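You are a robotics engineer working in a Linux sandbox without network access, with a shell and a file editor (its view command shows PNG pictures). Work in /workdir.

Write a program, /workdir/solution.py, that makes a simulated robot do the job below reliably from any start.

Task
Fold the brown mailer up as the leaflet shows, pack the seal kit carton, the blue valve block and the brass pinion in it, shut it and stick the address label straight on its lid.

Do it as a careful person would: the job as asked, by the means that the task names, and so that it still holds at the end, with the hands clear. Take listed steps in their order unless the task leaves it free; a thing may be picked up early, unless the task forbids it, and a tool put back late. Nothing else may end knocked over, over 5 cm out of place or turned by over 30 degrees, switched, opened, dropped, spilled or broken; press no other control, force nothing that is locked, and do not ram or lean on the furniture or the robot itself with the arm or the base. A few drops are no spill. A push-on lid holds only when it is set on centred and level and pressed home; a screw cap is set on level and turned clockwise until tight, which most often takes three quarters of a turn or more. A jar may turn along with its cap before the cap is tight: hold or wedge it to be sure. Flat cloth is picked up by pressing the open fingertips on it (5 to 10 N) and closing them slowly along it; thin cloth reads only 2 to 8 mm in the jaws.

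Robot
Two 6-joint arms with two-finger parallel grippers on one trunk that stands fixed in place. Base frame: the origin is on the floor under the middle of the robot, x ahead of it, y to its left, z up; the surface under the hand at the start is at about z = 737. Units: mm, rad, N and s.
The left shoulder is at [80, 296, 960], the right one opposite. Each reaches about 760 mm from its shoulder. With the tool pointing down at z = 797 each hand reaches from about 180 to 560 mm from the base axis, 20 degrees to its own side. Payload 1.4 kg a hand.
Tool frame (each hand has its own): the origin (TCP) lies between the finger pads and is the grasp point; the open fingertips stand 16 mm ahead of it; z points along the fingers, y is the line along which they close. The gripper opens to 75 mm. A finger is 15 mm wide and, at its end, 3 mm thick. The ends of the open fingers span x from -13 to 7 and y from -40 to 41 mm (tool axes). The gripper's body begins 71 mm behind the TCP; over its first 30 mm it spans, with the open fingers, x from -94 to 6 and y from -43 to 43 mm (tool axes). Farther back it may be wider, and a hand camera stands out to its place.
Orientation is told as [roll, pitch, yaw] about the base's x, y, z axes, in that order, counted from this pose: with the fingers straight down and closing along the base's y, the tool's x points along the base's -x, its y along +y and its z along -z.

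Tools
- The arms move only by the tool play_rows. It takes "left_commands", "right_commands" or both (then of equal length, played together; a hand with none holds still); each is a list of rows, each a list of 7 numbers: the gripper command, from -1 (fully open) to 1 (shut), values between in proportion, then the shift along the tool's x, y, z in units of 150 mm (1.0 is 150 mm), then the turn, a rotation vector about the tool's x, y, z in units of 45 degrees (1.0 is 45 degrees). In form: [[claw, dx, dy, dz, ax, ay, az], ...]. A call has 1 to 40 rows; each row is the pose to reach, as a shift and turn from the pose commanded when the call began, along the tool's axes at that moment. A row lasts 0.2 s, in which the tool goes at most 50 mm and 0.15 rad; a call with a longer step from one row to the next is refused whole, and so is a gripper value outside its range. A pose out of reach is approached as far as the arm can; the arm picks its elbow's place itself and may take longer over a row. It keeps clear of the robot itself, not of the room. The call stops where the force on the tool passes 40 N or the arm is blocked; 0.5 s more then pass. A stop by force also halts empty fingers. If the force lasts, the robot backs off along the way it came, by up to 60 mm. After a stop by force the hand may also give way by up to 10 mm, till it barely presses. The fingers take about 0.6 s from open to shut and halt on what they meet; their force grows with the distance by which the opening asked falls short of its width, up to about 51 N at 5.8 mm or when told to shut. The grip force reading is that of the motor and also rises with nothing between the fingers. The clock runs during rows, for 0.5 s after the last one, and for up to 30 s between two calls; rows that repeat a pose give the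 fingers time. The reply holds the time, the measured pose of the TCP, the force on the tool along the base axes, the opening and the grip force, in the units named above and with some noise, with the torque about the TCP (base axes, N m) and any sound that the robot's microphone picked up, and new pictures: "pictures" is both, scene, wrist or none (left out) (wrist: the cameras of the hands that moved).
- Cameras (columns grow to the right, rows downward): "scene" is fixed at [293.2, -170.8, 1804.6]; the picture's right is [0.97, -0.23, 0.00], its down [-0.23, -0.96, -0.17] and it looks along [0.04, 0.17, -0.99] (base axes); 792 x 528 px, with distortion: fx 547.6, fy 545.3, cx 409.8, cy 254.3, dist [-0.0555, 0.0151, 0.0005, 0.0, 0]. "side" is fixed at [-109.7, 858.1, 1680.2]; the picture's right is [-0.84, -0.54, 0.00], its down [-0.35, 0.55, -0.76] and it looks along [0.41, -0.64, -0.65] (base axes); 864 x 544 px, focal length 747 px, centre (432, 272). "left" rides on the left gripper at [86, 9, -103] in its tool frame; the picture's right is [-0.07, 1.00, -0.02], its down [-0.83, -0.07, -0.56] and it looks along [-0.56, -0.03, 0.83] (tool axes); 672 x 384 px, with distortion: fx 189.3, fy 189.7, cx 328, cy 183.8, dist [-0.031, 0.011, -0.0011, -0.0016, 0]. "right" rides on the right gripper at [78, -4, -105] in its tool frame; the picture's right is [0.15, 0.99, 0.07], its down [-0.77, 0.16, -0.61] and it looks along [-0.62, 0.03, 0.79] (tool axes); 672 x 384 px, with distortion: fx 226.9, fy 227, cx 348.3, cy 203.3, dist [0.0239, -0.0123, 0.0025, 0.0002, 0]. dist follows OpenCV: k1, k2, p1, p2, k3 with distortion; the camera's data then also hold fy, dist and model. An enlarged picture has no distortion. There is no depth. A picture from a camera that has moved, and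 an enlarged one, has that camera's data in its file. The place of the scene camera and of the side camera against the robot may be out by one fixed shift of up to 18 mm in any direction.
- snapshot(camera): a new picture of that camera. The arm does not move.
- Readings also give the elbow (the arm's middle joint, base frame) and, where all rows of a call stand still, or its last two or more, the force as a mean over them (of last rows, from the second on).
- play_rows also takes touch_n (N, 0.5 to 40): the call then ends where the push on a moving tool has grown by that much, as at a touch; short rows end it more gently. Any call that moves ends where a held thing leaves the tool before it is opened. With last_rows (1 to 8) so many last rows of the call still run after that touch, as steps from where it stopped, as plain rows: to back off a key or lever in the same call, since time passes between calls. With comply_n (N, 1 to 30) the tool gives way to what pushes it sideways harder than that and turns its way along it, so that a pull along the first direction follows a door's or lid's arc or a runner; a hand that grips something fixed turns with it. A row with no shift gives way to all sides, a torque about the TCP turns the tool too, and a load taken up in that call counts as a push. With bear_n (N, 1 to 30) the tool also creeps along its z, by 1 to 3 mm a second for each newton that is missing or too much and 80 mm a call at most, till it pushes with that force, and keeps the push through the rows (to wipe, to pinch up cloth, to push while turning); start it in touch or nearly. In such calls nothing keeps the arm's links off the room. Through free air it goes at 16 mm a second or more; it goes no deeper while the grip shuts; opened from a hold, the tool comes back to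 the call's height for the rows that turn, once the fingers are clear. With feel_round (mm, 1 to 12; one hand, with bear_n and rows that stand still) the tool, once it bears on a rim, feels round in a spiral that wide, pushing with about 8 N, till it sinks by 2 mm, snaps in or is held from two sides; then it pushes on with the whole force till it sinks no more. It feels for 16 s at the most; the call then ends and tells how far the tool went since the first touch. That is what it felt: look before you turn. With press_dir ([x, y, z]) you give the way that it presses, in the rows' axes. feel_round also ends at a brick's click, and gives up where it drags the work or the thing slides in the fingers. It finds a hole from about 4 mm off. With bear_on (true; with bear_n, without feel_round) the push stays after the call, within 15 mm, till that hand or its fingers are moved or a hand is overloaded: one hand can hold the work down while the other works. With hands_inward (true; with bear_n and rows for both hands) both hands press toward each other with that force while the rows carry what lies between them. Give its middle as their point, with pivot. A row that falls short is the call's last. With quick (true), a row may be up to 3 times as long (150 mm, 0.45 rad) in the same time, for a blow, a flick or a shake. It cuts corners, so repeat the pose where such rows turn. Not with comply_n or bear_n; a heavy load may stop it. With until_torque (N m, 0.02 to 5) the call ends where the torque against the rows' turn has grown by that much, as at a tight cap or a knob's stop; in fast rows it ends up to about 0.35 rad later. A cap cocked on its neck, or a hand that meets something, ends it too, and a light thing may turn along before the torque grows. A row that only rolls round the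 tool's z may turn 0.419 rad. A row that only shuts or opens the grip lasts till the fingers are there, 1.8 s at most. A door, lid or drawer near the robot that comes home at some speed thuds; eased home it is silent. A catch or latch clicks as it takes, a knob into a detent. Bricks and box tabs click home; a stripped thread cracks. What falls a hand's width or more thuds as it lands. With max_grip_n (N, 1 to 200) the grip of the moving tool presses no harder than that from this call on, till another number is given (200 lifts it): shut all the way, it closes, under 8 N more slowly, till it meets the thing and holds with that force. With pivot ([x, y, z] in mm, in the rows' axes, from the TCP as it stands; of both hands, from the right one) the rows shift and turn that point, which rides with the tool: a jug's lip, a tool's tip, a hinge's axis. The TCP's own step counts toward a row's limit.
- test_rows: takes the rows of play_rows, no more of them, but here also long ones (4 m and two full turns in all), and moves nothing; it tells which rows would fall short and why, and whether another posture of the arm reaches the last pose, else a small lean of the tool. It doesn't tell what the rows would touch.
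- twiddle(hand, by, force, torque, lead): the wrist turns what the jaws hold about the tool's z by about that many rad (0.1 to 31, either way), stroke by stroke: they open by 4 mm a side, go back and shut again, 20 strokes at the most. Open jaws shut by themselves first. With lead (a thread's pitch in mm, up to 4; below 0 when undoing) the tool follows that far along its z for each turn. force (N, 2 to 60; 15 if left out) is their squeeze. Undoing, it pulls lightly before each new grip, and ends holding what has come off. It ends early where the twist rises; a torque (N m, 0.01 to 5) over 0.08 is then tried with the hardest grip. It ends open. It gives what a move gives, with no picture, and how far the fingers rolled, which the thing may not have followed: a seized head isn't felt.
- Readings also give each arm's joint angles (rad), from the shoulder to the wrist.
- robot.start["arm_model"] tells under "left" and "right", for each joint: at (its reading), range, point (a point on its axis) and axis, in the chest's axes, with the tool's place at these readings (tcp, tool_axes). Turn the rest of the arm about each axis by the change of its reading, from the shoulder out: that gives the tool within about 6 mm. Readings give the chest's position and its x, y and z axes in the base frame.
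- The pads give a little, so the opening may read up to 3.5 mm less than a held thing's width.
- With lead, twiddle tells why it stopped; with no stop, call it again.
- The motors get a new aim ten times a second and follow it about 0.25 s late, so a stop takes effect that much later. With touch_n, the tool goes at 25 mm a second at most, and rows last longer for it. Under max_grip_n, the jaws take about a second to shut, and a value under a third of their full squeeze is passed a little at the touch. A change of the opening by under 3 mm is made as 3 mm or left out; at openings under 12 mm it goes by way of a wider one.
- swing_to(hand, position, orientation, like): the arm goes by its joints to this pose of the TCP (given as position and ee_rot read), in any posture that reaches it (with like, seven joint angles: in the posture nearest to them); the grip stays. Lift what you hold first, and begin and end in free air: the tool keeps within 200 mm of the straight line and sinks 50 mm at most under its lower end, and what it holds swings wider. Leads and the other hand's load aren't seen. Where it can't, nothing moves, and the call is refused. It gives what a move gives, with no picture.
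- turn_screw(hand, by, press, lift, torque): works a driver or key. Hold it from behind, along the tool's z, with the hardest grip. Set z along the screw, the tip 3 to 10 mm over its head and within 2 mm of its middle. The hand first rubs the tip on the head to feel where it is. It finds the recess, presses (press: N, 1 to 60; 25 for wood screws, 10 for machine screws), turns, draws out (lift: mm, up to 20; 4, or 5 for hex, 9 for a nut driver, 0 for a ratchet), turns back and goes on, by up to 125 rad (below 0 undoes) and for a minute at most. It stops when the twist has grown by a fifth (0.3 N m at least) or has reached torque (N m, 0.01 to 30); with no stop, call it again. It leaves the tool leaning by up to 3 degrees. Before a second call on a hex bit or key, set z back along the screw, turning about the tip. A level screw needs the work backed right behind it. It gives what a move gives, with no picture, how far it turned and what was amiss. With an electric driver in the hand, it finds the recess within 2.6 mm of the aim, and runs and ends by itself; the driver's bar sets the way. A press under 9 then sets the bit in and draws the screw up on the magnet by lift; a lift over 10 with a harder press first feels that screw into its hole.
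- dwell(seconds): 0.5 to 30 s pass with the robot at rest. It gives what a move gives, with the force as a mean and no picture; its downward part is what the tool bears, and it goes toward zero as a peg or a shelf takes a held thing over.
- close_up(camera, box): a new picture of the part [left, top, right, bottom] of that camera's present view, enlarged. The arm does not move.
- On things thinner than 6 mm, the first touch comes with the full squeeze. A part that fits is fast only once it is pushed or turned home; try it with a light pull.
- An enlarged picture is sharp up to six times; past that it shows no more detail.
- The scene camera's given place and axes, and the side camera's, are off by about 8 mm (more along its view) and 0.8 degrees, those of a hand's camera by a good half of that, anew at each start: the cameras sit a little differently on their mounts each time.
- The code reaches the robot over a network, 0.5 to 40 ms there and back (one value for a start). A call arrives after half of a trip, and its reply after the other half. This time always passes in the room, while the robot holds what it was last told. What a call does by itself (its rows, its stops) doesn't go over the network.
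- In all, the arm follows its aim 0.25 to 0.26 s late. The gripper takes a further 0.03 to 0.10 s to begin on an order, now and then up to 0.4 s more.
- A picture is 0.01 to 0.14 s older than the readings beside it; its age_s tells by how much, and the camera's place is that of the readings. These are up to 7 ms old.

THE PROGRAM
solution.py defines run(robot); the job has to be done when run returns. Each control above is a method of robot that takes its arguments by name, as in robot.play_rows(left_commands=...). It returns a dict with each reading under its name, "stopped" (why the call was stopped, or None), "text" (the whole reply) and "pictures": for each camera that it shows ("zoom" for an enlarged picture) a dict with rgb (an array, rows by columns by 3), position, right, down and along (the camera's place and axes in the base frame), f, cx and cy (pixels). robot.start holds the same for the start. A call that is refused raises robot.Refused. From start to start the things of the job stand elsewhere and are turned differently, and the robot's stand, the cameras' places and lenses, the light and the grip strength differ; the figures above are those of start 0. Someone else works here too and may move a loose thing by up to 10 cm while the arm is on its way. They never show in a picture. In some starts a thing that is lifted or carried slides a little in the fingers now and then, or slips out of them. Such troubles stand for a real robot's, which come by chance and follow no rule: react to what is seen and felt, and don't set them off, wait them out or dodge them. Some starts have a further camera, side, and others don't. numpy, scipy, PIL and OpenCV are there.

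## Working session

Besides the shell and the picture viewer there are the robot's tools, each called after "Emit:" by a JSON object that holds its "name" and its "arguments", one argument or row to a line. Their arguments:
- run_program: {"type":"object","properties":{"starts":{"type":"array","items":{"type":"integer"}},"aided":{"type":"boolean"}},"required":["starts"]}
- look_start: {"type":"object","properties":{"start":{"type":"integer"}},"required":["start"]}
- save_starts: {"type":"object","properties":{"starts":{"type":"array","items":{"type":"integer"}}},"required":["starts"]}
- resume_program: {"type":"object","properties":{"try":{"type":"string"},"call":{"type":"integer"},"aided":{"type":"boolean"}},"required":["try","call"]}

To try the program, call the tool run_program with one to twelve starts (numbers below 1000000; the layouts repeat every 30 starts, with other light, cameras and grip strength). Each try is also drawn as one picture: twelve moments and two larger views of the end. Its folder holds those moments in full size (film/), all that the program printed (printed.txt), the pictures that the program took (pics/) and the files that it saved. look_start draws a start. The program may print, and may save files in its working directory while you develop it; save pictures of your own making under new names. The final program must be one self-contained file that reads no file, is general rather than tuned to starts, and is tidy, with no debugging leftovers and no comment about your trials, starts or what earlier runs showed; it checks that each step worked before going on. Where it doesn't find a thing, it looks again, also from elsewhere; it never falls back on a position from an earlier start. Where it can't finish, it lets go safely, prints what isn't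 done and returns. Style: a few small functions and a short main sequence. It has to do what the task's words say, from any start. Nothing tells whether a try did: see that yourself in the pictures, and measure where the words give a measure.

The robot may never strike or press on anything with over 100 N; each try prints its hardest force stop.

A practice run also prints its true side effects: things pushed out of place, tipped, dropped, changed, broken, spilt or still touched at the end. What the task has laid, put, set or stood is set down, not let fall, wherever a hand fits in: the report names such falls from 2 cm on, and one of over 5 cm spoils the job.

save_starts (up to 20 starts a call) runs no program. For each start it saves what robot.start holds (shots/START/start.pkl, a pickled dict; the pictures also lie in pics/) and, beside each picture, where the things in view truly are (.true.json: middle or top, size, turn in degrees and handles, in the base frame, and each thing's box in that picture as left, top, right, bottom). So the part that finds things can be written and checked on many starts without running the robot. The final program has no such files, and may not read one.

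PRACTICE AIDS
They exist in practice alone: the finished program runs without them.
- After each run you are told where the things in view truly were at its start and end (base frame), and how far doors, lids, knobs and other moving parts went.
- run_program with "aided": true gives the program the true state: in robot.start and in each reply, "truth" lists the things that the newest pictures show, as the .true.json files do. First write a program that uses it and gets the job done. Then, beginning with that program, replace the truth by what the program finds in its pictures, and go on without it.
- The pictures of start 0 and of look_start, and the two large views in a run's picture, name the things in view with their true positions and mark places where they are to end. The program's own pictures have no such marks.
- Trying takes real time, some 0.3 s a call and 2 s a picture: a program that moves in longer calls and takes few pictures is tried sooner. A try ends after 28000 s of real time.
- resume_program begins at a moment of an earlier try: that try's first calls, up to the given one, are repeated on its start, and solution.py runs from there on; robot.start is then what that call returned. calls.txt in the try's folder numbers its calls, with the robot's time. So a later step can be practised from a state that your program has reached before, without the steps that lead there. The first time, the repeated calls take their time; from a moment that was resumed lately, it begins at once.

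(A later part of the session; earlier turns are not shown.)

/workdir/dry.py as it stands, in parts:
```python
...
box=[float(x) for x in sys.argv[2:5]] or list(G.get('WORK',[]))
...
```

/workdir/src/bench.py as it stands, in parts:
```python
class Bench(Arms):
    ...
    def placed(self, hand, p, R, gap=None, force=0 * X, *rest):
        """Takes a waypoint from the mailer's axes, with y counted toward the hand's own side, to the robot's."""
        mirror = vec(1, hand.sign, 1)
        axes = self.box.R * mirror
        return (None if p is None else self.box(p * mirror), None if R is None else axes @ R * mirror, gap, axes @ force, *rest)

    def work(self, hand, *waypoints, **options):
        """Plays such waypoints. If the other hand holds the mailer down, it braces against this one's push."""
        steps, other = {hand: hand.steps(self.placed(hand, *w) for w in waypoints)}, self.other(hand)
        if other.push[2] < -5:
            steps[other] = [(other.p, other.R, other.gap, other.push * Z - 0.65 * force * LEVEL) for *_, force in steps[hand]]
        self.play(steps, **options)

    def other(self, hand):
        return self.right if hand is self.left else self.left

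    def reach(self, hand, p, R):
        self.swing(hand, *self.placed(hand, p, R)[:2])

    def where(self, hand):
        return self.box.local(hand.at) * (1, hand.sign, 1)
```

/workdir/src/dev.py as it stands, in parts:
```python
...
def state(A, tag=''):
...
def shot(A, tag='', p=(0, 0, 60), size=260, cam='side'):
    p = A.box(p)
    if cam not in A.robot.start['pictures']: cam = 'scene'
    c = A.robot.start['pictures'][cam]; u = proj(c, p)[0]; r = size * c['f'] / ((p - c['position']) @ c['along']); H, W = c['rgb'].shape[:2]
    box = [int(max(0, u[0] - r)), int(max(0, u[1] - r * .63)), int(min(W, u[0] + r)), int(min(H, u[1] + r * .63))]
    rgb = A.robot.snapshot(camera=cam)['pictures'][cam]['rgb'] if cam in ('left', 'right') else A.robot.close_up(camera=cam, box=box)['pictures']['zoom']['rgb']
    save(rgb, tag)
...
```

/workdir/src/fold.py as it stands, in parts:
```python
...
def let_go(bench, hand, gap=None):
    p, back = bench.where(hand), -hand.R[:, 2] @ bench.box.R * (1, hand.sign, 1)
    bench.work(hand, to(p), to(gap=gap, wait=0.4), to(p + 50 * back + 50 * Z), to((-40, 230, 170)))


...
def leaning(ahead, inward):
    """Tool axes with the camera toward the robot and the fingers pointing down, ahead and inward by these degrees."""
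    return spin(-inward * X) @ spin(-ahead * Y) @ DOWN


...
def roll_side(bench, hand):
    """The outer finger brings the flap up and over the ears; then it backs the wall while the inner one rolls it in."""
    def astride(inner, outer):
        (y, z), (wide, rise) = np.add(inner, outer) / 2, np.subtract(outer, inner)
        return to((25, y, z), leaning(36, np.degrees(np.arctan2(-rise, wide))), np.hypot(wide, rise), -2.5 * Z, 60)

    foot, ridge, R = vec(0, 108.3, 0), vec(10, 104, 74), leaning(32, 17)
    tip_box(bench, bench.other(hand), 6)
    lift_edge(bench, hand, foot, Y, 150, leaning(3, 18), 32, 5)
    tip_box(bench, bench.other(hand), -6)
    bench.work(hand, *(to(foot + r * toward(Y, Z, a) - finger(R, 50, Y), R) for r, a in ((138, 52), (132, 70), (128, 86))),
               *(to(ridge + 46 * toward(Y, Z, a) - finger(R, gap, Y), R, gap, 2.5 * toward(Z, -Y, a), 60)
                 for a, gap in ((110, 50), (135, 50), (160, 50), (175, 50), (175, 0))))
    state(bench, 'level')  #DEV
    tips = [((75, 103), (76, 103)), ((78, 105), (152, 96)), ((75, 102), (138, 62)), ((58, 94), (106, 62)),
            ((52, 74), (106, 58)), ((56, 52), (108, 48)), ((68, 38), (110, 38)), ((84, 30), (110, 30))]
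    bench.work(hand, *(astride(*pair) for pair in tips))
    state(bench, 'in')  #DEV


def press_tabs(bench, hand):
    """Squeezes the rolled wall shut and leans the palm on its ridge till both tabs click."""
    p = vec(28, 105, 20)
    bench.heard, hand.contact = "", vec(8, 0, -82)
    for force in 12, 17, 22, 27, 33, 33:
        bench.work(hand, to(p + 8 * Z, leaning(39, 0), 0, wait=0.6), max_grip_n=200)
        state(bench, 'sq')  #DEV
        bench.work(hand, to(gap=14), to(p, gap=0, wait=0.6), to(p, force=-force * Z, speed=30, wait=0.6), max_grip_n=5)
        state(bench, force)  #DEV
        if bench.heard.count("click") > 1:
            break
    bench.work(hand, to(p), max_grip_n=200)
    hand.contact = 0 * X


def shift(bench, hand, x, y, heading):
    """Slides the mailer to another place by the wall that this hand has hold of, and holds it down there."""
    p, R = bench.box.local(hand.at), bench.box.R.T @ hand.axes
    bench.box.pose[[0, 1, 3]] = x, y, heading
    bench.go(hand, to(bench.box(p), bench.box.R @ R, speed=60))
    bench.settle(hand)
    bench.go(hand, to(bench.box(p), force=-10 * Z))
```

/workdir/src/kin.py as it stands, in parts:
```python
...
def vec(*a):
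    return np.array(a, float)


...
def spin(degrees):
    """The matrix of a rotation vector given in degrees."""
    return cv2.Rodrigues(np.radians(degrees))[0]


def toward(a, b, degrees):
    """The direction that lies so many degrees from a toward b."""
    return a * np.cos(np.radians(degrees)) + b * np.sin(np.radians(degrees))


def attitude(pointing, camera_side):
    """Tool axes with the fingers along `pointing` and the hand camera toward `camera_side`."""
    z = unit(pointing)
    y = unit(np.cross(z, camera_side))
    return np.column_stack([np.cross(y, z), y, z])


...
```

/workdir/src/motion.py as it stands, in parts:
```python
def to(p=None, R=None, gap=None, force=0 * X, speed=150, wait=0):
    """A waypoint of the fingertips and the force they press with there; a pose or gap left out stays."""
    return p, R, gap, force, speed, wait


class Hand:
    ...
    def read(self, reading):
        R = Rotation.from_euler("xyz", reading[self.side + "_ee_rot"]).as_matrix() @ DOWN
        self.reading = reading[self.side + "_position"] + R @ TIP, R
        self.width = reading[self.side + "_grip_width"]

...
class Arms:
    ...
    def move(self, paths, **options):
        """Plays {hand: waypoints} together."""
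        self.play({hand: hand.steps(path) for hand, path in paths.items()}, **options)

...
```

```bash
cd /workdir && ./last 1 1 700
```

```text
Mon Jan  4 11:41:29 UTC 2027
== runs/051_start0
== rollR call 145
[tip] 228 l=(26,107,18 e 2,-2,2 w8 F-0.2,-1.1,-10.5 N9) r=(-24,-294,170 e -1,-3,-0 w30 F-1.5,-0.1,1.3 N3) box=376,66,747,-8,4 BW=87 FW=87 LBE=90 LFE=90 LIW=99 LOW=90 LWT=82 RBE=88 RFE=90
[edge] 232 l=(25,105,17 e 3,0,2 w9 F-0.2,-5.2,-10.4 N9) r=(1,-226,8 e -1,-8,-3 w50 F-0.2,4.9,-2.1 N10) ROW=-5
[lift] 234 r=(1,-200,82 e -1,-5,1 w50 F-0.2,3.2,0.9 N4) RBE=84 RIW=12 ROW=15 RWT=13
[tip] 234 l=(25,105,17 e 3,-3,1 w8 F-0.3,0.4,-10.6 N10) r=(0,-206,81 e -0,1,2 w50 F-0.2,0.1,1.2 N1) box=376,66,741,-8,1 RIW=9 ROW=21 RWT=10
[level] 239 r=(6,-58,74 e 4,-1,4 w0 F-0.0,-0.5,-0.9 N6) box=376,66,739,-8,0 RBE=89 ROW=84 RWT=92
[in] 245 r=(24,-96,33 e 1,-1,-3 w24 F1.3,0.7,-4.9 N6) RIW=63 ROW=89 RWT=98
[rollR done] 245 
== tabR call 153
[sq] 246 r=(24,-99,34 e 4,-6,-6 w18 F3.8,0.2,-4.5 N7) RIW=84 RWT=82
[12] 249 r=(27,-100,26 e 1,-5,-6 w19 F5.2,0.1,-14.6 N14) box=378,67,739,-7,0 RIW=86
[sq] 251 r=(29,-103,29 e -1,-2,-1 w8 F-0.7,-0.1,0.1 N2) RIW=110 RWT=70
[17] 254 r=(25,-105,16 e 3,-0,4 w10 F3.1,-0.7,-13.6 N14) RIW=98 RWT=82 heard: click, click
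[tabR done] 262 l=(-42,231,167 e 2,-1,3 w30 F-1.0,-0.0,1.6 N4) r=(-37,-226,172 e -3,-4,-2 w30 F-0.3,0.0,0.1 N2) box=377,69,739,-7,0 BW=89 FW=89
== end call 161
[end done] 262 
```

```bash
cd /workdir
python3 - <<'E'
s=open('src/fold.py').read()
s=s.replace("((68, 38), (110, 38)), ((84, 30), (110, 30))]","((68, 36), (110, 36)), ((83, 22), (111, 22))]")
s=s.replace("for force in 12, 17, 22, 27, 33, 33:","for force in 22, 28, 33, 33:").replace("to(p + 8 * Z, leaning(39, 0), 0, wait=0.6)","to(p + 12 * Z, leaning(39, 0), 0, wait=0.6)")
open('src/fold.py','w').write(s)
E
cat > src/shut.py <<'E'


# ---------------------------------------------------------------- shutting

HINGE = vec(67.5, 0, 74.5)
SIDEWAYS = attitude((0, -1, -0.58), Z)


def on_lid(angle, along, y=0):
    """A place on the lid when it is tipped that far from upright."""
    return HINGE + along * toward(Z, -X, angle) + y * Y


def hold_tuck(bench, hand):
    p = on_lid(0, 138, 65)
    bench.reach(hand, p - 110 * SIDEWAYS[:, 2], SIDEWAYS)
    bench.work(hand, to(gap=50), to(p, speed=80), to(gap=0, wait=0.6), to(force=-10 * Z))
    state(bench, 'hold')  #DEV


def fold_wing(bench, hand):
    """Swings a wing right round onto the lid, and keeps the two pinched together."""
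    hinge = on_lid(0, 88, 97)

    def straddle(angle, radius, behind, force):
        tip = radius * toward(Y, X, angle) - 3 * toward(X, -Y, angle)
        return to(hinge - (tip[0] - behind) / 2 * X + tip[1] * Y, SIDEWAYS, max(tip[0] + behind, 0), force * toward(-X, -Y, angle), 60)

    bench.reach(hand, hinge + (20, 130, 60), SIDEWAYS)
    bench.work(hand, to(gap=0), to(hinge + (20, 50, 0)))
    for step in (20, 48, 14, 2.5), (50, 48, 14, 3), (75, 48, 14, 3), (95, 46, 14, 3), (120, 44, 10, 2), (145, 42, 4, 1), (165, 38, 2, 0):
        bench.work(hand, straddle(*step))
        state(bench, step[0])  #DEV
    bench.work(hand, to(hinge - (2, 36, 0), gap=0, wait=0.6), to(force=-10 * Z))
    state(bench, 'pinch'); shot(bench, 'wing', (30, 0, 130))  #DEV
    leave_lid(bench, bench.other(hand))


def leave_lid(bench, hand):
    p, back = bench.where(hand), -hand.R[:, 2] @ bench.box.R * (1, hand.sign, 1)
    bench.work(hand, to(p), to(gap=18, wait=0.4), to(p + 50 * back, speed=50), to(p + 130 * back))
    state(bench, 'left')  #DEV


def tuck_in(bench):
    holder, hand = bench.left, bench.right

    def tipped(angle):
        return to(on_lid(angle, 88, 61) + 2 * toward(-X, -Z, angle), spin(-angle * Y) @ SIDEWAYS, force=-6 * Z)

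    def pushing(lid, tuck, force):
        p = on_lid(lid, 129, 10) + 45 * toward(Z, -X, lid + tuck - 4)
        return to(p, attitude((max(lid + tuck - 90, 10) / 100, -0.4, -1), Y), 0, force * toward(-X, -Z, lid + tuck), 70)

    bench.work(holder, *map(tipped, (12, 25, 38, 50)))
    state(bench, 'lid'); shot(bench, 'lid', (0, 0, 110))  #DEV
    p, R = pushing(50, -25, 0)[:2]
    bench.reach(hand, p + (0, 60, 60), R)
    bench.work(hand, pushing(50, -25, 0))
    for tuck in 10, 40, 70, 95, 120:
        bench.work(hand, pushing(50, tuck, 4.5))
        state(bench, tuck)  #DEV
    shot(bench, 'tuck', (0, 0, 110))  #DEV
    for lid in 56, 62, 68:
        bench.move({holder: [bench.placed(holder, *tipped(lid)[:3], -6 * Z - 3 * X)], hand: [bench.placed(hand, *pushing(lid, 120, 4.5))]})
        state(bench, lid)  #DEV
    shot(bench, 'in', (0, 0, 110))  #DEV
    corner = on_lid(68, 129, 10)
    bench.work(hand, pushing(68, 90, 0), to(corner + (-25, 0, 0)), to(corner + (-10, 0, 30), attitude((0.2, -0.4, -1), Y)),
               to(on_lid(68, 108, 10) + 20 * Z), to(on_lid(68, 108, 10), force=-2 * Z, speed=50))
    state(bench, 'top')  #DEV
    leave_lid(bench, holder)


def press_shut(bench):
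    hand = bench.right
    for lid, force in (78, 4), (86, 5), (90, 8), (90, 15), (90, 22):
        bench.work(hand, to(on_lid(lid, 112, 10), force=-force * Z, speed=40))
        state(bench, (lid, force))  #DEV
    shot(bench, 'pressed', (0, 0, 80))  #DEV
    bench.work(hand, to(on_lid(90, 112, 10)), to(on_lid(90, 112, 60) + 100 * Z, wait=2))
    shot(bench, 'shut', (0, 0, 80))  #DEV
E
cat > exp/c.py <<'E'

WORK=(377,69,-7)
def wr(A):
    for n in A.box.fold:
        if n not in('floor','lid','tuck') and 'wing' not in n: A.box.fold[n][:]=90
    hold_tuck(A,A.left); fold_wing(A,A.right)
STAGES=[('wingR',wr),('wingL',lambda A:fold_wing(A,A.left)),('tuck',tuck_in),('press',press_shut),('end',lambda A:0)]
E
./mk exp/c.py from=051_start0:end as=wingR; python3 dry.py 0
```

```text
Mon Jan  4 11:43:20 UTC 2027
resume 051_start0 call 161
EXC ValueError('not enough values to unpack (expected 4, got 2)') ['tuck_in:720', 'move:189', 'steps:147']
!! left J4 wr:834>hold_tuck:671=-17 wr:834>hold_tuck:672=-17 wr:834>fold_wing:691>leave_lid:696=-24 fold_wing:685=-23
!! left left wing wr:834>hold_tuck:672=3 wr:834>fold_wing:685=3 wr:834>fold_wing:687=3 wr:834>fold_wing:689=3 wr:834>fold_wing:691>leave_lid:696=3 fold_wing:687=1 fold_wing:689=1 fold_wing:691>leave_lid:696=1
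!! right J6 wr:834>fold_wing:687=-17 wr:834>fold_wing:689=-16 wr:834>fold_wing:691>leave_lid:696=-16 fold_wing:685=-16 fold_wing:687=-17 fold_wing:689=-16 fold_wing:691>leave_lid:696=-16
!! right right wing wr:834>fold_wing:687=1 wr:834>fold_wing:689=1 wr:834>fold_wing:691>leave_lid:696=1 fold_wing:685=1 fold_wing:687=1 fold_wing:689=1 fold_wing:691>leave_lid:696=1
!! right lid wr:834>fold_wing:687=3 wr:834>fold_wing:689=1 wr:834>fold_wing:691>leave_lid:696=1 fold_wing:685=1 fold_wing:687=1 fold_wing:689=1 fold_wing:691>leave_lid:696=1
!! left far fold_wing:684=-38 fold_wing:685=-38
!! left lid fold_wing:687=3 fold_wing:689=1 fold_wing:691>leave_lid:696=1 tuck_in:710=1
dry: t 42 calls 37
```

```bash
cd /workdir && cat > src/shut.py <<'E'


# ---------------------------------------------------------------- shutting

HINGE = vec(67.5, 0, 74.5)
SIDEWAYS, AWAY = attitude((0, -1, -0.75), Z), attitude((0.3, -1, -0.75), Y)


def on_lid(angle, p, R=SIDEWAYS, gap=None, force=0 * X, speed=70, wait=0):
    """A waypoint that is given from the hinge of the upright lid, and tips with the lid by `angle`."""
    turn = spin(-angle * Y)
    return to(HINGE + turn @ p, turn @ R, gap, force, speed, wait)


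def hold_tuck(bench, hand):
    p = vec(0, 65, 140)
    bench.reach(hand, *on_lid(0, p + (0, 90, 60), AWAY)[:2])
    bench.work(hand, to(gap=50), on_lid(0, p + (0, 30, 20), AWAY), on_lid(0, p, spin(-8 * Y) @ SIDEWAYS), on_lid(10, p, gap=0, wait=0.6),
               to(force=-10 * Z))
    state(bench, 'hold')  #DEV


def fold_wing(bench, hand):
    """Swings a wing right round onto the lid, and keeps the two pinched together."""
    def straddle(angle, radius, behind, force):
        ahead, y, _ = radius * toward(Y, X, angle) - 3 * toward(X, -Y, angle)
        return on_lid(10, vec((behind - ahead) / 2, 97 + y, 88), SIDEWAYS, max(ahead + behind, 0), force * toward(-X, -Y, angle))

    bench.reach(hand, *on_lid(10, vec(20, 220, 130), AWAY)[:2])
    bench.work(hand, to(gap=0), on_lid(10, vec(20, 147, 88)))
    for step in (20, 48, 14, 2.5), (50, 48, 14, 3), (75, 48, 14, 3), (95, 46, 14, 3), (120, 44, 10, 2), (145, 42, 4, 1), (165, 38, 2, 0):
        bench.work(hand, straddle(*step))
        state(bench, step[0])  #DEV
    bench.work(hand, on_lid(10, vec(-2, 61, 88), gap=0, wait=0.6), to(force=-10 * Z))
    state(bench, 'pinch'); shot(bench, 'wing', (30, 0, 130))  #DEV
    leave_lid(bench, bench.other(hand))


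def leave_lid(bench, hand):
    p, back = bench.where(hand), -hand.R[:, 2] @ bench.box.R * (1, hand.sign, 1)
    bench.work(hand, to(p), to(gap=18, wait=0.4), to(p + 60 * back, speed=50), to(p + 140 * back, AWAY))
    state(bench, 'left')  #DEV


def tuck_in(bench):
    holder, hand = bench.left, bench.right

    def holding(lid, brace=0):
        return on_lid(lid, vec(-2, 61, 88), force=vec(-brace, 0, -6))

    def pushing(lid, tuck, force):
        p = HINGE + 129 * toward(Z, -X, lid) + 45 * toward(Z, -X, lid + tuck - 4) + 20 * Y
        return to(p, attitude((max(lid + tuck - 90, 20) / 100, -0.4, -1), Y), 0, force * toward(-X, -Z, lid + tuck), 70)

    bench.work(holder, *map(holding, (25, 38, 50)))
    state(bench, 'lid'); shot(bench, 'lid', (0, 0, 110))  #DEV
    p, R = pushing(50, -25, 0)[:2]
    bench.reach(hand, p + (0, 100, 30), R)
    bench.work(hand, pushing(50, -25, 0))
    for tuck in 10, 40, 70, 95, 120:
        bench.work(hand, pushing(50, tuck, 4.5))
        state(bench, tuck)  #DEV
    shot(bench, 'tuck', (0, 0, 110))  #DEV
    for lid in 56, 62, 68:
        bench.move({holder: [bench.placed(holder, *holding(lid, 3))], hand: [bench.placed(hand, *pushing(lid, 120, 4.5))]})
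        state(bench, lid)  #DEV
    shot(bench, 'in', (0, 0, 110))  #DEV
    top = HINGE + 108 * toward(Z, -X, 68) + 20 * Y
    bench.work(hand, pushing(68, 90, 0), to(top + (-45, 0, 8)), to(top + (-30, 0, 38), attitude((0.2, -0.4, -1), Y)),
               to(top + 20 * Z), to(top, force=-2 * Z, speed=50))
    state(bench, 'top')  #DEV
    leave_lid(bench, holder)


def press_shut(bench):
    hand = bench.right
    for lid, force in (78, 4), (86, 5), (90, 8), (90, 15), (90, 22):
        bench.work(hand, to(HINGE + 112 * toward(Z, -X, lid) + 20 * Y, force=-force * Z, speed=40))
        state(bench, (lid, force))  #DEV
    shot(bench, 'pressed', (0, 0, 80))  #DEV
    bench.work(hand, to(bench.where(hand)), to(bench.where(hand) + (0, 50, 100), wait=2))
    shot(bench, 'shut', (0, 0, 80))  #DEV
E
cat > exp/c.py <<'E'

WORK=(377,69,-7)
def sh(A):
    for n in A.box.fold:
        if n not in('floor','lid','tuck') and 'wing' not in n: A.box.fold[n][:]=90
    h=A.right; A.reach(h,vec(0,105,130),leaning(38,0)); A.work(h,to(gap=40),to((28,105,25),speed=80),to(gap=0,wait=.6))
    shift(A,h,385,0,0); let_go(A,h,30)
    if 'DRY' in globals(): A.box.fold['back'][:]=0
def wr(A):
    hold_tuck(A,A.left); fold_wing(A,A.right)
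STAGES=[('sh',sh),('wingR',wr),('wingL',lambda A:fold_wing(A,A.left)),('tuck',tuck_in),('press',press_shut),('end',lambda A:0)]
E
./mk exp/c.py from=051_start0:end as=sh; python3 dry.py 0
```

```text
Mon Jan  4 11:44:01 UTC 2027
resume 051_start0 call 161
!! right lid sh:834=8 sh:835>shift:653=8 sh:835>shift:654>settle:214=8 sh:835>shift:655=8 sh:835>let_go:500=8
!! right right wing sh:834=8 sh:835>shift:653=8 sh:835>shift:654>settle:214=8 sh:835>shift:655=8 sh:835>let_go:500=8
!! right right outer sh:834=3 sh:835>shift:653=0 sh:835>shift:654>settle:214=3 sh:835>shift:655=3 sh:835>let_go:500=3
!! right right top sh:834=0 sh:835>shift:653=0 sh:835>shift:654>settle:214=0 sh:835>shift:655=0 sh:835>let_go:500=0
!! right right inner sh:834=3 sh:835>shift:653=0 sh:835>shift:654>settle:214=3 sh:835>shift:655=3 sh:835>let_go:500=3
!! right right front ear sh:834=0 sh:835>shift:653=0 sh:835>shift:654>settle:214=0 sh:835>shift:655=0 sh:835>let_go:500=0
!! right right back ear sh:834=8 sh:835>shift:653=8 sh:835>shift:654>settle:214=8 sh:835>shift:655=8 sh:835>let_go:500=8
!! left J4 sh:834=2 sh:835>shift:653=2 sh:835>shift:654>settle:214=2 sh:835>shift:655=2 sh:835>let_go:500=2 tuck_in:720=1 tuck_in:724=0 tuck_in:727>leave_lid:696=-10
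!! left J6 wr:838>hold_tuck:673=-62 wr:838>fold_wing:691>leave_lid:696=-61 fold_wing:685=-59
!! right J6 wr:838>fold_wing:685=-59 fold_wing:691>leave_lid:696=-61
dry: t 95 calls 56
```

```bash
cd /workdir && ls && wc -l src/*.py exp/*.py
```

```text
__pycache__
ba.py
cal0.py
cal1.py
dry.py
exp
fit0.py
geo.py
kin0.py
last
lay.py
mk
mont.py
old
pics
runs
scan
shots
solution.py
src
start0
t.py
tab.py
   43 src/bench.py
   91 src/dev.py
   24 src/find.py
  177 src/fold.py
   86 src/kin.py
   96 src/model.py
  129 src/motion.py
   82 src/shut.py
  100 src/vision.py
   11 exp/a.py
   10 exp/b.py
   11 exp/c.py
   21 exp/e1.py
   42 exp/e10.py
   38 exp/e2.py
   54 exp/e3.py
   21 exp/e4.py
   44 exp/e5.py
   35 exp/e6.py
   18 exp/e7.py
   30 exp/e8.py
   25 exp/e9.py
    9 exp/t.py
 1197 total
```

```bash
cd /workdir && cat src/kin.py src/motion.py src/model.py
```

```text
import re

import cv2
import numpy as np
from scipy import ndimage
from scipy.spatial.transform import Rotation

X, Y, Z = np.eye(3)
LEVEL = X + Y


class Failed(Exception):
    """A step could not be done."""


# ---------------------------------------------------------------- geometry

def vec(*a):
    return np.array(a, float)


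def unit(v):
    return np.asarray(v) / np.linalg.norm(v, axis=-1, keepdims=True)


def spin(degrees):
    """The matrix of a rotation vector given in degrees."""
    return cv2.Rodrigues(np.radians(degrees))[0]


def toward(a, b, degrees):
    """The direction that lies so many degrees from a toward b."""
    return a * np.cos(np.radians(degrees)) + b * np.sin(np.radians(degrees))


def attitude(pointing, camera_side):
    """Tool axes with the fingers along `pointing` and the hand camera toward `camera_side`."""
    z = unit(pointing)
    y = unit(np.cross(z, camera_side))
    return np.column_stack([np.cross(y, z), y, z])


# ---------------------------------------------------------------- arms

DOWN = attitude(-Z, -X)
TIP = vec(-2, 0, 16)
STIFFNESS = vec(1400, 1400, 1400, 175, 175, 175)  # N mm for each degree
JOINT_RANGE = np.array([[-148, 173], [-88, 118], [2, 175], [-88, 88], [-88, 88], [-118, 118]])


def joints(sign, p, R):
    """Joint angles in degrees that put the fingertips at this pose; sign is 1 for the left arm, -1 for the right."""
    w = p - R @ (TIP + (44, 0, 166.3)) - (60, 300 * sign, 960)
    pan = np.arctan2(w[1], w[0])
    out, across = vec(np.cos(pan), np.sin(pan), 0), vec(-np.sin(pan), np.cos(pan), 0)
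    pitch = np.arctan2(-R[2, 2], R[:, 2] @ out)
    r, h = w @ out - 20 - 74 * np.cos(pitch), w[2] + 74 * np.sin(pitch)
    upper, fore, d = 264, np.hypot(245, 60), np.clip(np.hypot(r, h), 20, 516.2)
    shoulder = np.arctan2(r, h) - np.arccos((upper ** 2 + d ** 2 - fore ** 2) / (2 * upper * d))
    elbow = np.pi - np.arccos((upper ** 2 + fore ** 2 - d ** 2) / (2 * upper * fore)) + np.arctan2(60, 245)
    under = -np.sin(pitch) * out - np.cos(pitch) * Z
    roll = np.arctan2(-under @ R[:, 1], under @ R[:, 0])
    return np.degrees([pan, shoulder, elbow, pitch - shoulder - elbow + np.pi / 2, np.arcsin(R[:, 2] @ across), roll])


def chain(sign, q):
    """A point on each joint's axis, and the axes."""
    pan = spin(q[0] * Z)
    upper, fore, wrist = (pan @ spin(a * Y) for a in np.cumsum(q[1:4]) - (0, 90, 90))
    links = [(60, 300 * sign, 960), pan @ (20, 0, 0), upper @ (0, 0, 264), fore @ (245, 0, 60), wrist @ (74, 0, 0), 0 * X]
    return np.cumsum(links, axis=0), np.array([Z, pan @ Y, pan @ Y, pan @ Y, wrist @ Z, wrist @ spin(q[4] * Z) @ X])


def bent(sign, p, R, bends):
    """Where a pose of the fingertips gets to when the joints turn on by `bends`."""
    points, axes = chain(sign, joints(sign, p, R))
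    for point, axis, bend in zip(points[::-1], axes[::-1], bends[::-1]):
        turn = spin(axis * bend)
        p, R = point + turn @ (p - point), turn @ R
    return p, R


def leeway(sign, p, R):
    """Degrees that the joints have left at this pose; below zero it is out of reach."""
    q = joints(sign, p, R)
    return min(*(q - JOINT_RANGE[:, 0]), *(JOINT_RANGE[:, 1] - q), q[2] - 24)


def to(p=None, R=None, gap=None, force=0 * X, speed=150, wait=0):
    """A waypoint of the fingertips and the force they press with there; a pose or gap left out stays."""
    return p, R, gap, force, speed, wait


class Hand:
    """One arm. `at` and `axes` tell where its fingertips are; `p`, `R`, `gap` and `push` what they were told."""

    def __init__(self, side, reading):
        self.side, self.sign = side, 1 if side == "left" else -1
        self.error = np.zeros(17)  # joint zeros, shift and tilt of the shoulder, shift and turn of the camera
        self.contact = 0 * X  # from the fingertips to where the hand presses, in its own axes
        self.read(reading)
        self.gap = self.width
        self.relax()

    def read(self, reading):
        R = Rotation.from_euler("xyz", reading[self.side + "_ee_rot"]).as_matrix() @ DOWN
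        self.reading = reading[self.side + "_position"] + R @ TIP, R
        self.width = reading[self.side + "_grip_width"]

    def relax(self):
        self.aim, self.push = self.reading, 0 * X
        self.p, self.R = self.true(*self.aim)

    @property
    def at(self):
        return self.true(*self.reading)[0]

    @property
    def axes(self):
        return self.true(*self.reading)[1]

    @property
    def force(self):
        """What the fingertips press with, reckoned from how far the joints are bent."""
        q = joints(self.sign, *self.reading)
        points, axes = chain(self.sign, q)
        return np.linalg.pinv(np.cross(axes, self.reading[0] - points) / STIFFNESS[:, None]) @ (joints(self.sign, *self.aim) - q)

    def true(self, p, R):
        """The true pose that goes with one read from the motors."""
        p, R = bent(self.sign, p, R, self.error[:6])
        shoulder, tilt = vec(60, 300 * self.sign, 960), spin([*self.error[9:11], 0])
        return shoulder + self.error[6:9] + tilt @ (p - shoulder), tilt @ R

    def aim_for(self, p, R, force):
        """The pose to tell the motors, so that the soft joints press with `force` at the true pose (p, R)."""
        shoulder, tilt = vec(60, 300 * self.sign, 960), spin([*self.error[9:11], 0])
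        p, R = shoulder + (p - shoulder - self.error[6:9]) @ tilt, tilt.T @ R
        points, axes = chain(self.sign, joints(self.sign, p, R))
        return bent(self.sign, p, R, np.cross(axes, p + R @ self.contact - points) @ force / STIFFNESS - self.error[:6])

    def steps(self, waypoints):
        """One (place, axes, gap, force) for each row along the waypoints."""
        steps = [(self.p, self.R, self.gap, self.push)]
        for *goal, speed, wait in waypoints:
            p, R, gap, force = steps[-1]
            p1, R1, gap1, force1 = (old if new is None else new for old, new in zip(steps[-1], goal))
            turn = Rotation.from_matrix(R.T @ R1).as_rotvec(degrees=True)
            (a, A), (b, B) = self.aim_for(p, R, force), self.aim_for(p1, R1, force1)
            count = max(np.linalg.norm(p1 - p) / (0.2 * speed), np.linalg.norm(b - a) / 35,
                        Rotation.from_matrix(A.T @ B).magnitude() / 0.12, abs(gap1 - gap) / 25, 1)
            for k in np.linspace(0, 1, int(np.ceil(count)) + 1)[1:]:
                steps.append((p + (p1 - p) * k, R @ spin(turn * k), gap + (gap1 - gap) * k, force + (force1 - force) * k))
            steps += steps[-1:] * round(wait / 0.2)
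        return steps[1:]

    def row(self, p, R, gap, force):
        (p0, R0), (p, R) = self.aim, self.aim_for(p, R, force)
        shift = (p - R @ TIP - p0 + R0 @ TIP) @ R0 / 150
        turn = Rotation.from_matrix(R0.T @ R).as_rotvec(degrees=True) / 45
        return [float(v) for v in (np.clip(1 - gap / 37.5, -1, 1), *shift, *turn)]


class Arms:
    def __init__(self, robot):
        self.robot, self.heard = robot, ""
        self.left, self.right = self.hands = [Hand(side, robot.start) for side in ("left", "right")]

    def note(self, reply):
        """Takes the readings from a reply. A thing that leaves the fingers shows in their width, so that stop is let pass."""
        self.heard += reply["text"]
        trouble = reply["stopped"] or "out of reach" in reply["text"] and "a pose was out of reach"
        for hand in self.hands:
            hand.read(reply)
            if trouble:
                hand.relax()
        if trouble and "left the tool" not in trouble:
            raise Failed(trouble)

    def swing(self, hand, p, R):
        """Goes through free air by the joints."""
        place, axes = aim = hand.aim_for(p, R, 0 * X)
        angles = Rotation.from_matrix(axes @ DOWN).as_euler("xyz")
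        self.note(self.robot.swing_to(hand=hand.side, position=(place - axes @ TIP).tolist(), orientation=angles.tolist()))
        hand.p, hand.R, hand.push, hand.aim = p, R, 0 * X, aim

    def move(self, paths, **options):
        """Plays {hand: waypoints} together."""
        self.play({hand: hand.steps(path) for hand, path in paths.items()}, **options)

    def play(self, steps, **options):
        count = min(max(map(len, steps.values())), 40)
        part = {hand: steps.get(hand) or hand.steps([to()]) for hand in self.hands}
        part = {hand: (s + s[-1:] * count)[:count] for hand, s in part.items()}
        reply = self.robot.play_rows(**{h.side + "_commands": [h.row(*step) for step in s] for h, s in part.items()}, **options)
        for hand, s in part.items():
            hand.p, hand.R, hand.gap, hand.push = s[-1]
            hand.aim = hand.aim_for(hand.p, hand.R, hand.push)
        self.note(reply)
        rest = {hand: s[count:] for hand, s in steps.items()}
        if reply["stopped"]:
            log('stop', reply["stopped"][:60])  #DEV
            row = int(re.search(r"row (\d+)", reply["stopped"])[1])
            rest = {hand: hand.steps([to(*s[row - 1])]) + steps.get(hand, [])[row:] for hand, s in part.items()}
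        if any(rest.values()):
            self.play(rest, **options)

    def go(self, hand, *waypoints, **options):
        self.move({hand: waypoints}, **options)

    def settle(self, hand):
        """Makes up for what friction keeps a free hand short of its goal, and returns that much."""
        short = hand.p - hand.at
        self.go(hand, to(hand.p + short))
        return short


# ---------------------------------------------------------------- the mailer

def blank():
    """The panels of the flat blank: name -> (parent, the way it lies from its crease, crease, outline).
    x runs from the middle of the floor toward the lid, y to the left."""
    def across(*half):
        return np.array(half + tuple((x, -y) for x, y in half[::-1]))

    def along(*half):
        return np.array(half + tuple((-x, y) for x, y in half[::-1]))

    panels = {"floor": (None, X, 0, across((-66.5, 108.3), (66.5, 108.3))),
              "front": ("floor", -X, 66.5, across((-138.4, 105), (-66.5, 105))),
              "back": ("floor", X, 66.5, across((66.5, 105), (139.4, 105))),
              "lid": ("back", X, 139.4, across((139.4, 97), (268.5, 97))),
              "tuck": ("lid", X, 268.5, across((268.5, 92.3), (315.6, 92.3), (329.7, 85.8), (335.6, 72.5)))}
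    ear = np.array([(69.5, 105), (69.5, 166.6), (120.8, 166.6), (134.3, 141.5), (136.7, 105)])
    wing = np.array([(141.5, 97), (146.6, 114.9), (157, 130.4), (175.8, 147), (196.7, 160.3), (239.6, 160.3), (262, 97)])
    for side, s in ("left", 1), ("right", -1):
        panels[side + " front ear"] = "front", s * Y, 105, ear * (-1, s)
        panels[side + " back ear"] = "back", s * Y, 105, ear * (1, s)
        panels[side + " wing"] = "lid", s * Y, 97, wing * (1, s)
        panels[side + " outer"] = "floor", s * Y, 108.3, along((67.4, 108.3), (67.4, 181.3)) * (1, s)
        panels[side + " top"] = side + " outer", s * Y, 181.3, along((63.6, 181.3), (63.4, 188)) * (1, s)
        panels[side + " inner"] = side + " top", s * Y, 188, along((63.4, 188), (60.5, 258.4)) * (1, s)
    return panels


PANELS = blank()


class Mailer:
    """Where the mailer lies (x, y, the table's height, heading) and how far each crease is folded."""

    def __init__(self, *pose):
        self.pose = vec(*pose)
        self.fold = {name: np.zeros(1) for name in PANELS}

    @property
    def R(self):
        return spin(self.pose[3] * Z)

    def __call__(self, *p):
        """From the mailer's axes to the robot's."""
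        return self.pose[:3] + np.squeeze(p) @ self.R.T

    def local(self, p):
        return (p - self.pose[:3]) @ self.R

    def frames(self):
        """For each panel the axes and the origin that carry it from the flat blank to its place."""
        frames = {None: (self.R, self(0, 0, 1.5))}
        for name, (parent, out, crease, _) in PANELS.items():
            R, origin = frames[parent]
            turned = R @ spin(vec(out[1], -out[0], 0) * self.fold[name])
            frames[name] = turned, origin + (R - turned) @ out * crease
        return frames

    def faces(self):
        """Each panel's corners and normal."""
        frames = self.frames()
        return [(frames[name][1] + panel[3] @ frames[name][0].T[:2], frames[name][0][:, 2]) for name, panel in PANELS.items()]


def covered(faces, eye, points):
    """Which rays from the eye through these points meet one of the faces."""
    hit = np.zeros(len(points), bool)
    for corners, normal in faces:
        depth = (corners[0] - eye) @ normal / ((points - eye) @ normal + 1e-9)
        inward = np.cross(normal, np.roll(corners, -1, 0) - corners)
        sides = (eye + (points - eye) * depth[:, None]) @ inward.T - (corners * inward).sum(1)
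        hit |= (depth > 0) & ((sides >= 0).all(1) | (sides <= 0).all(1))
    return hit


def silhouette(faces, eye, thickness):
    """Points of the faces' edges that stand against the background, as weights of the corners;
    also the shift from the middle of the card to its skin, and the directions along and out of the edges."""
    corners = np.vstack([c for c, _ in faces])
    rows, first, pick = [], 0, np.eye(len(corners))
    for face, normal in faces:
        for i in range(len(face)):
            a, b = first + i, first + (i + 1) % len(face)
            edge = corners[b] - corners[a]
            out = unit(np.cross(edge, corners[a] - eye))
            out *= np.sign(out @ (corners[a] - face.mean(0)))
            rest = normal * np.sign(normal @ out) * thickness / 2, unit(edge), out
            for k in np.linspace(0, 1, int(np.linalg.norm(edge) / 4) + 2)[1:-1]:
                rows.append((pick[a] * (1 - k) + pick[b] * k, *rest))
        first += len(face)
    weights, skin, along, out = map(np.array, zip(*rows))
    points = weights @ corners
    free = ~covered(faces, eye, points + out) & ~covered(faces, eye, points + 4 * out)
    return weights[free], skin[free], along[free], out[free]
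```

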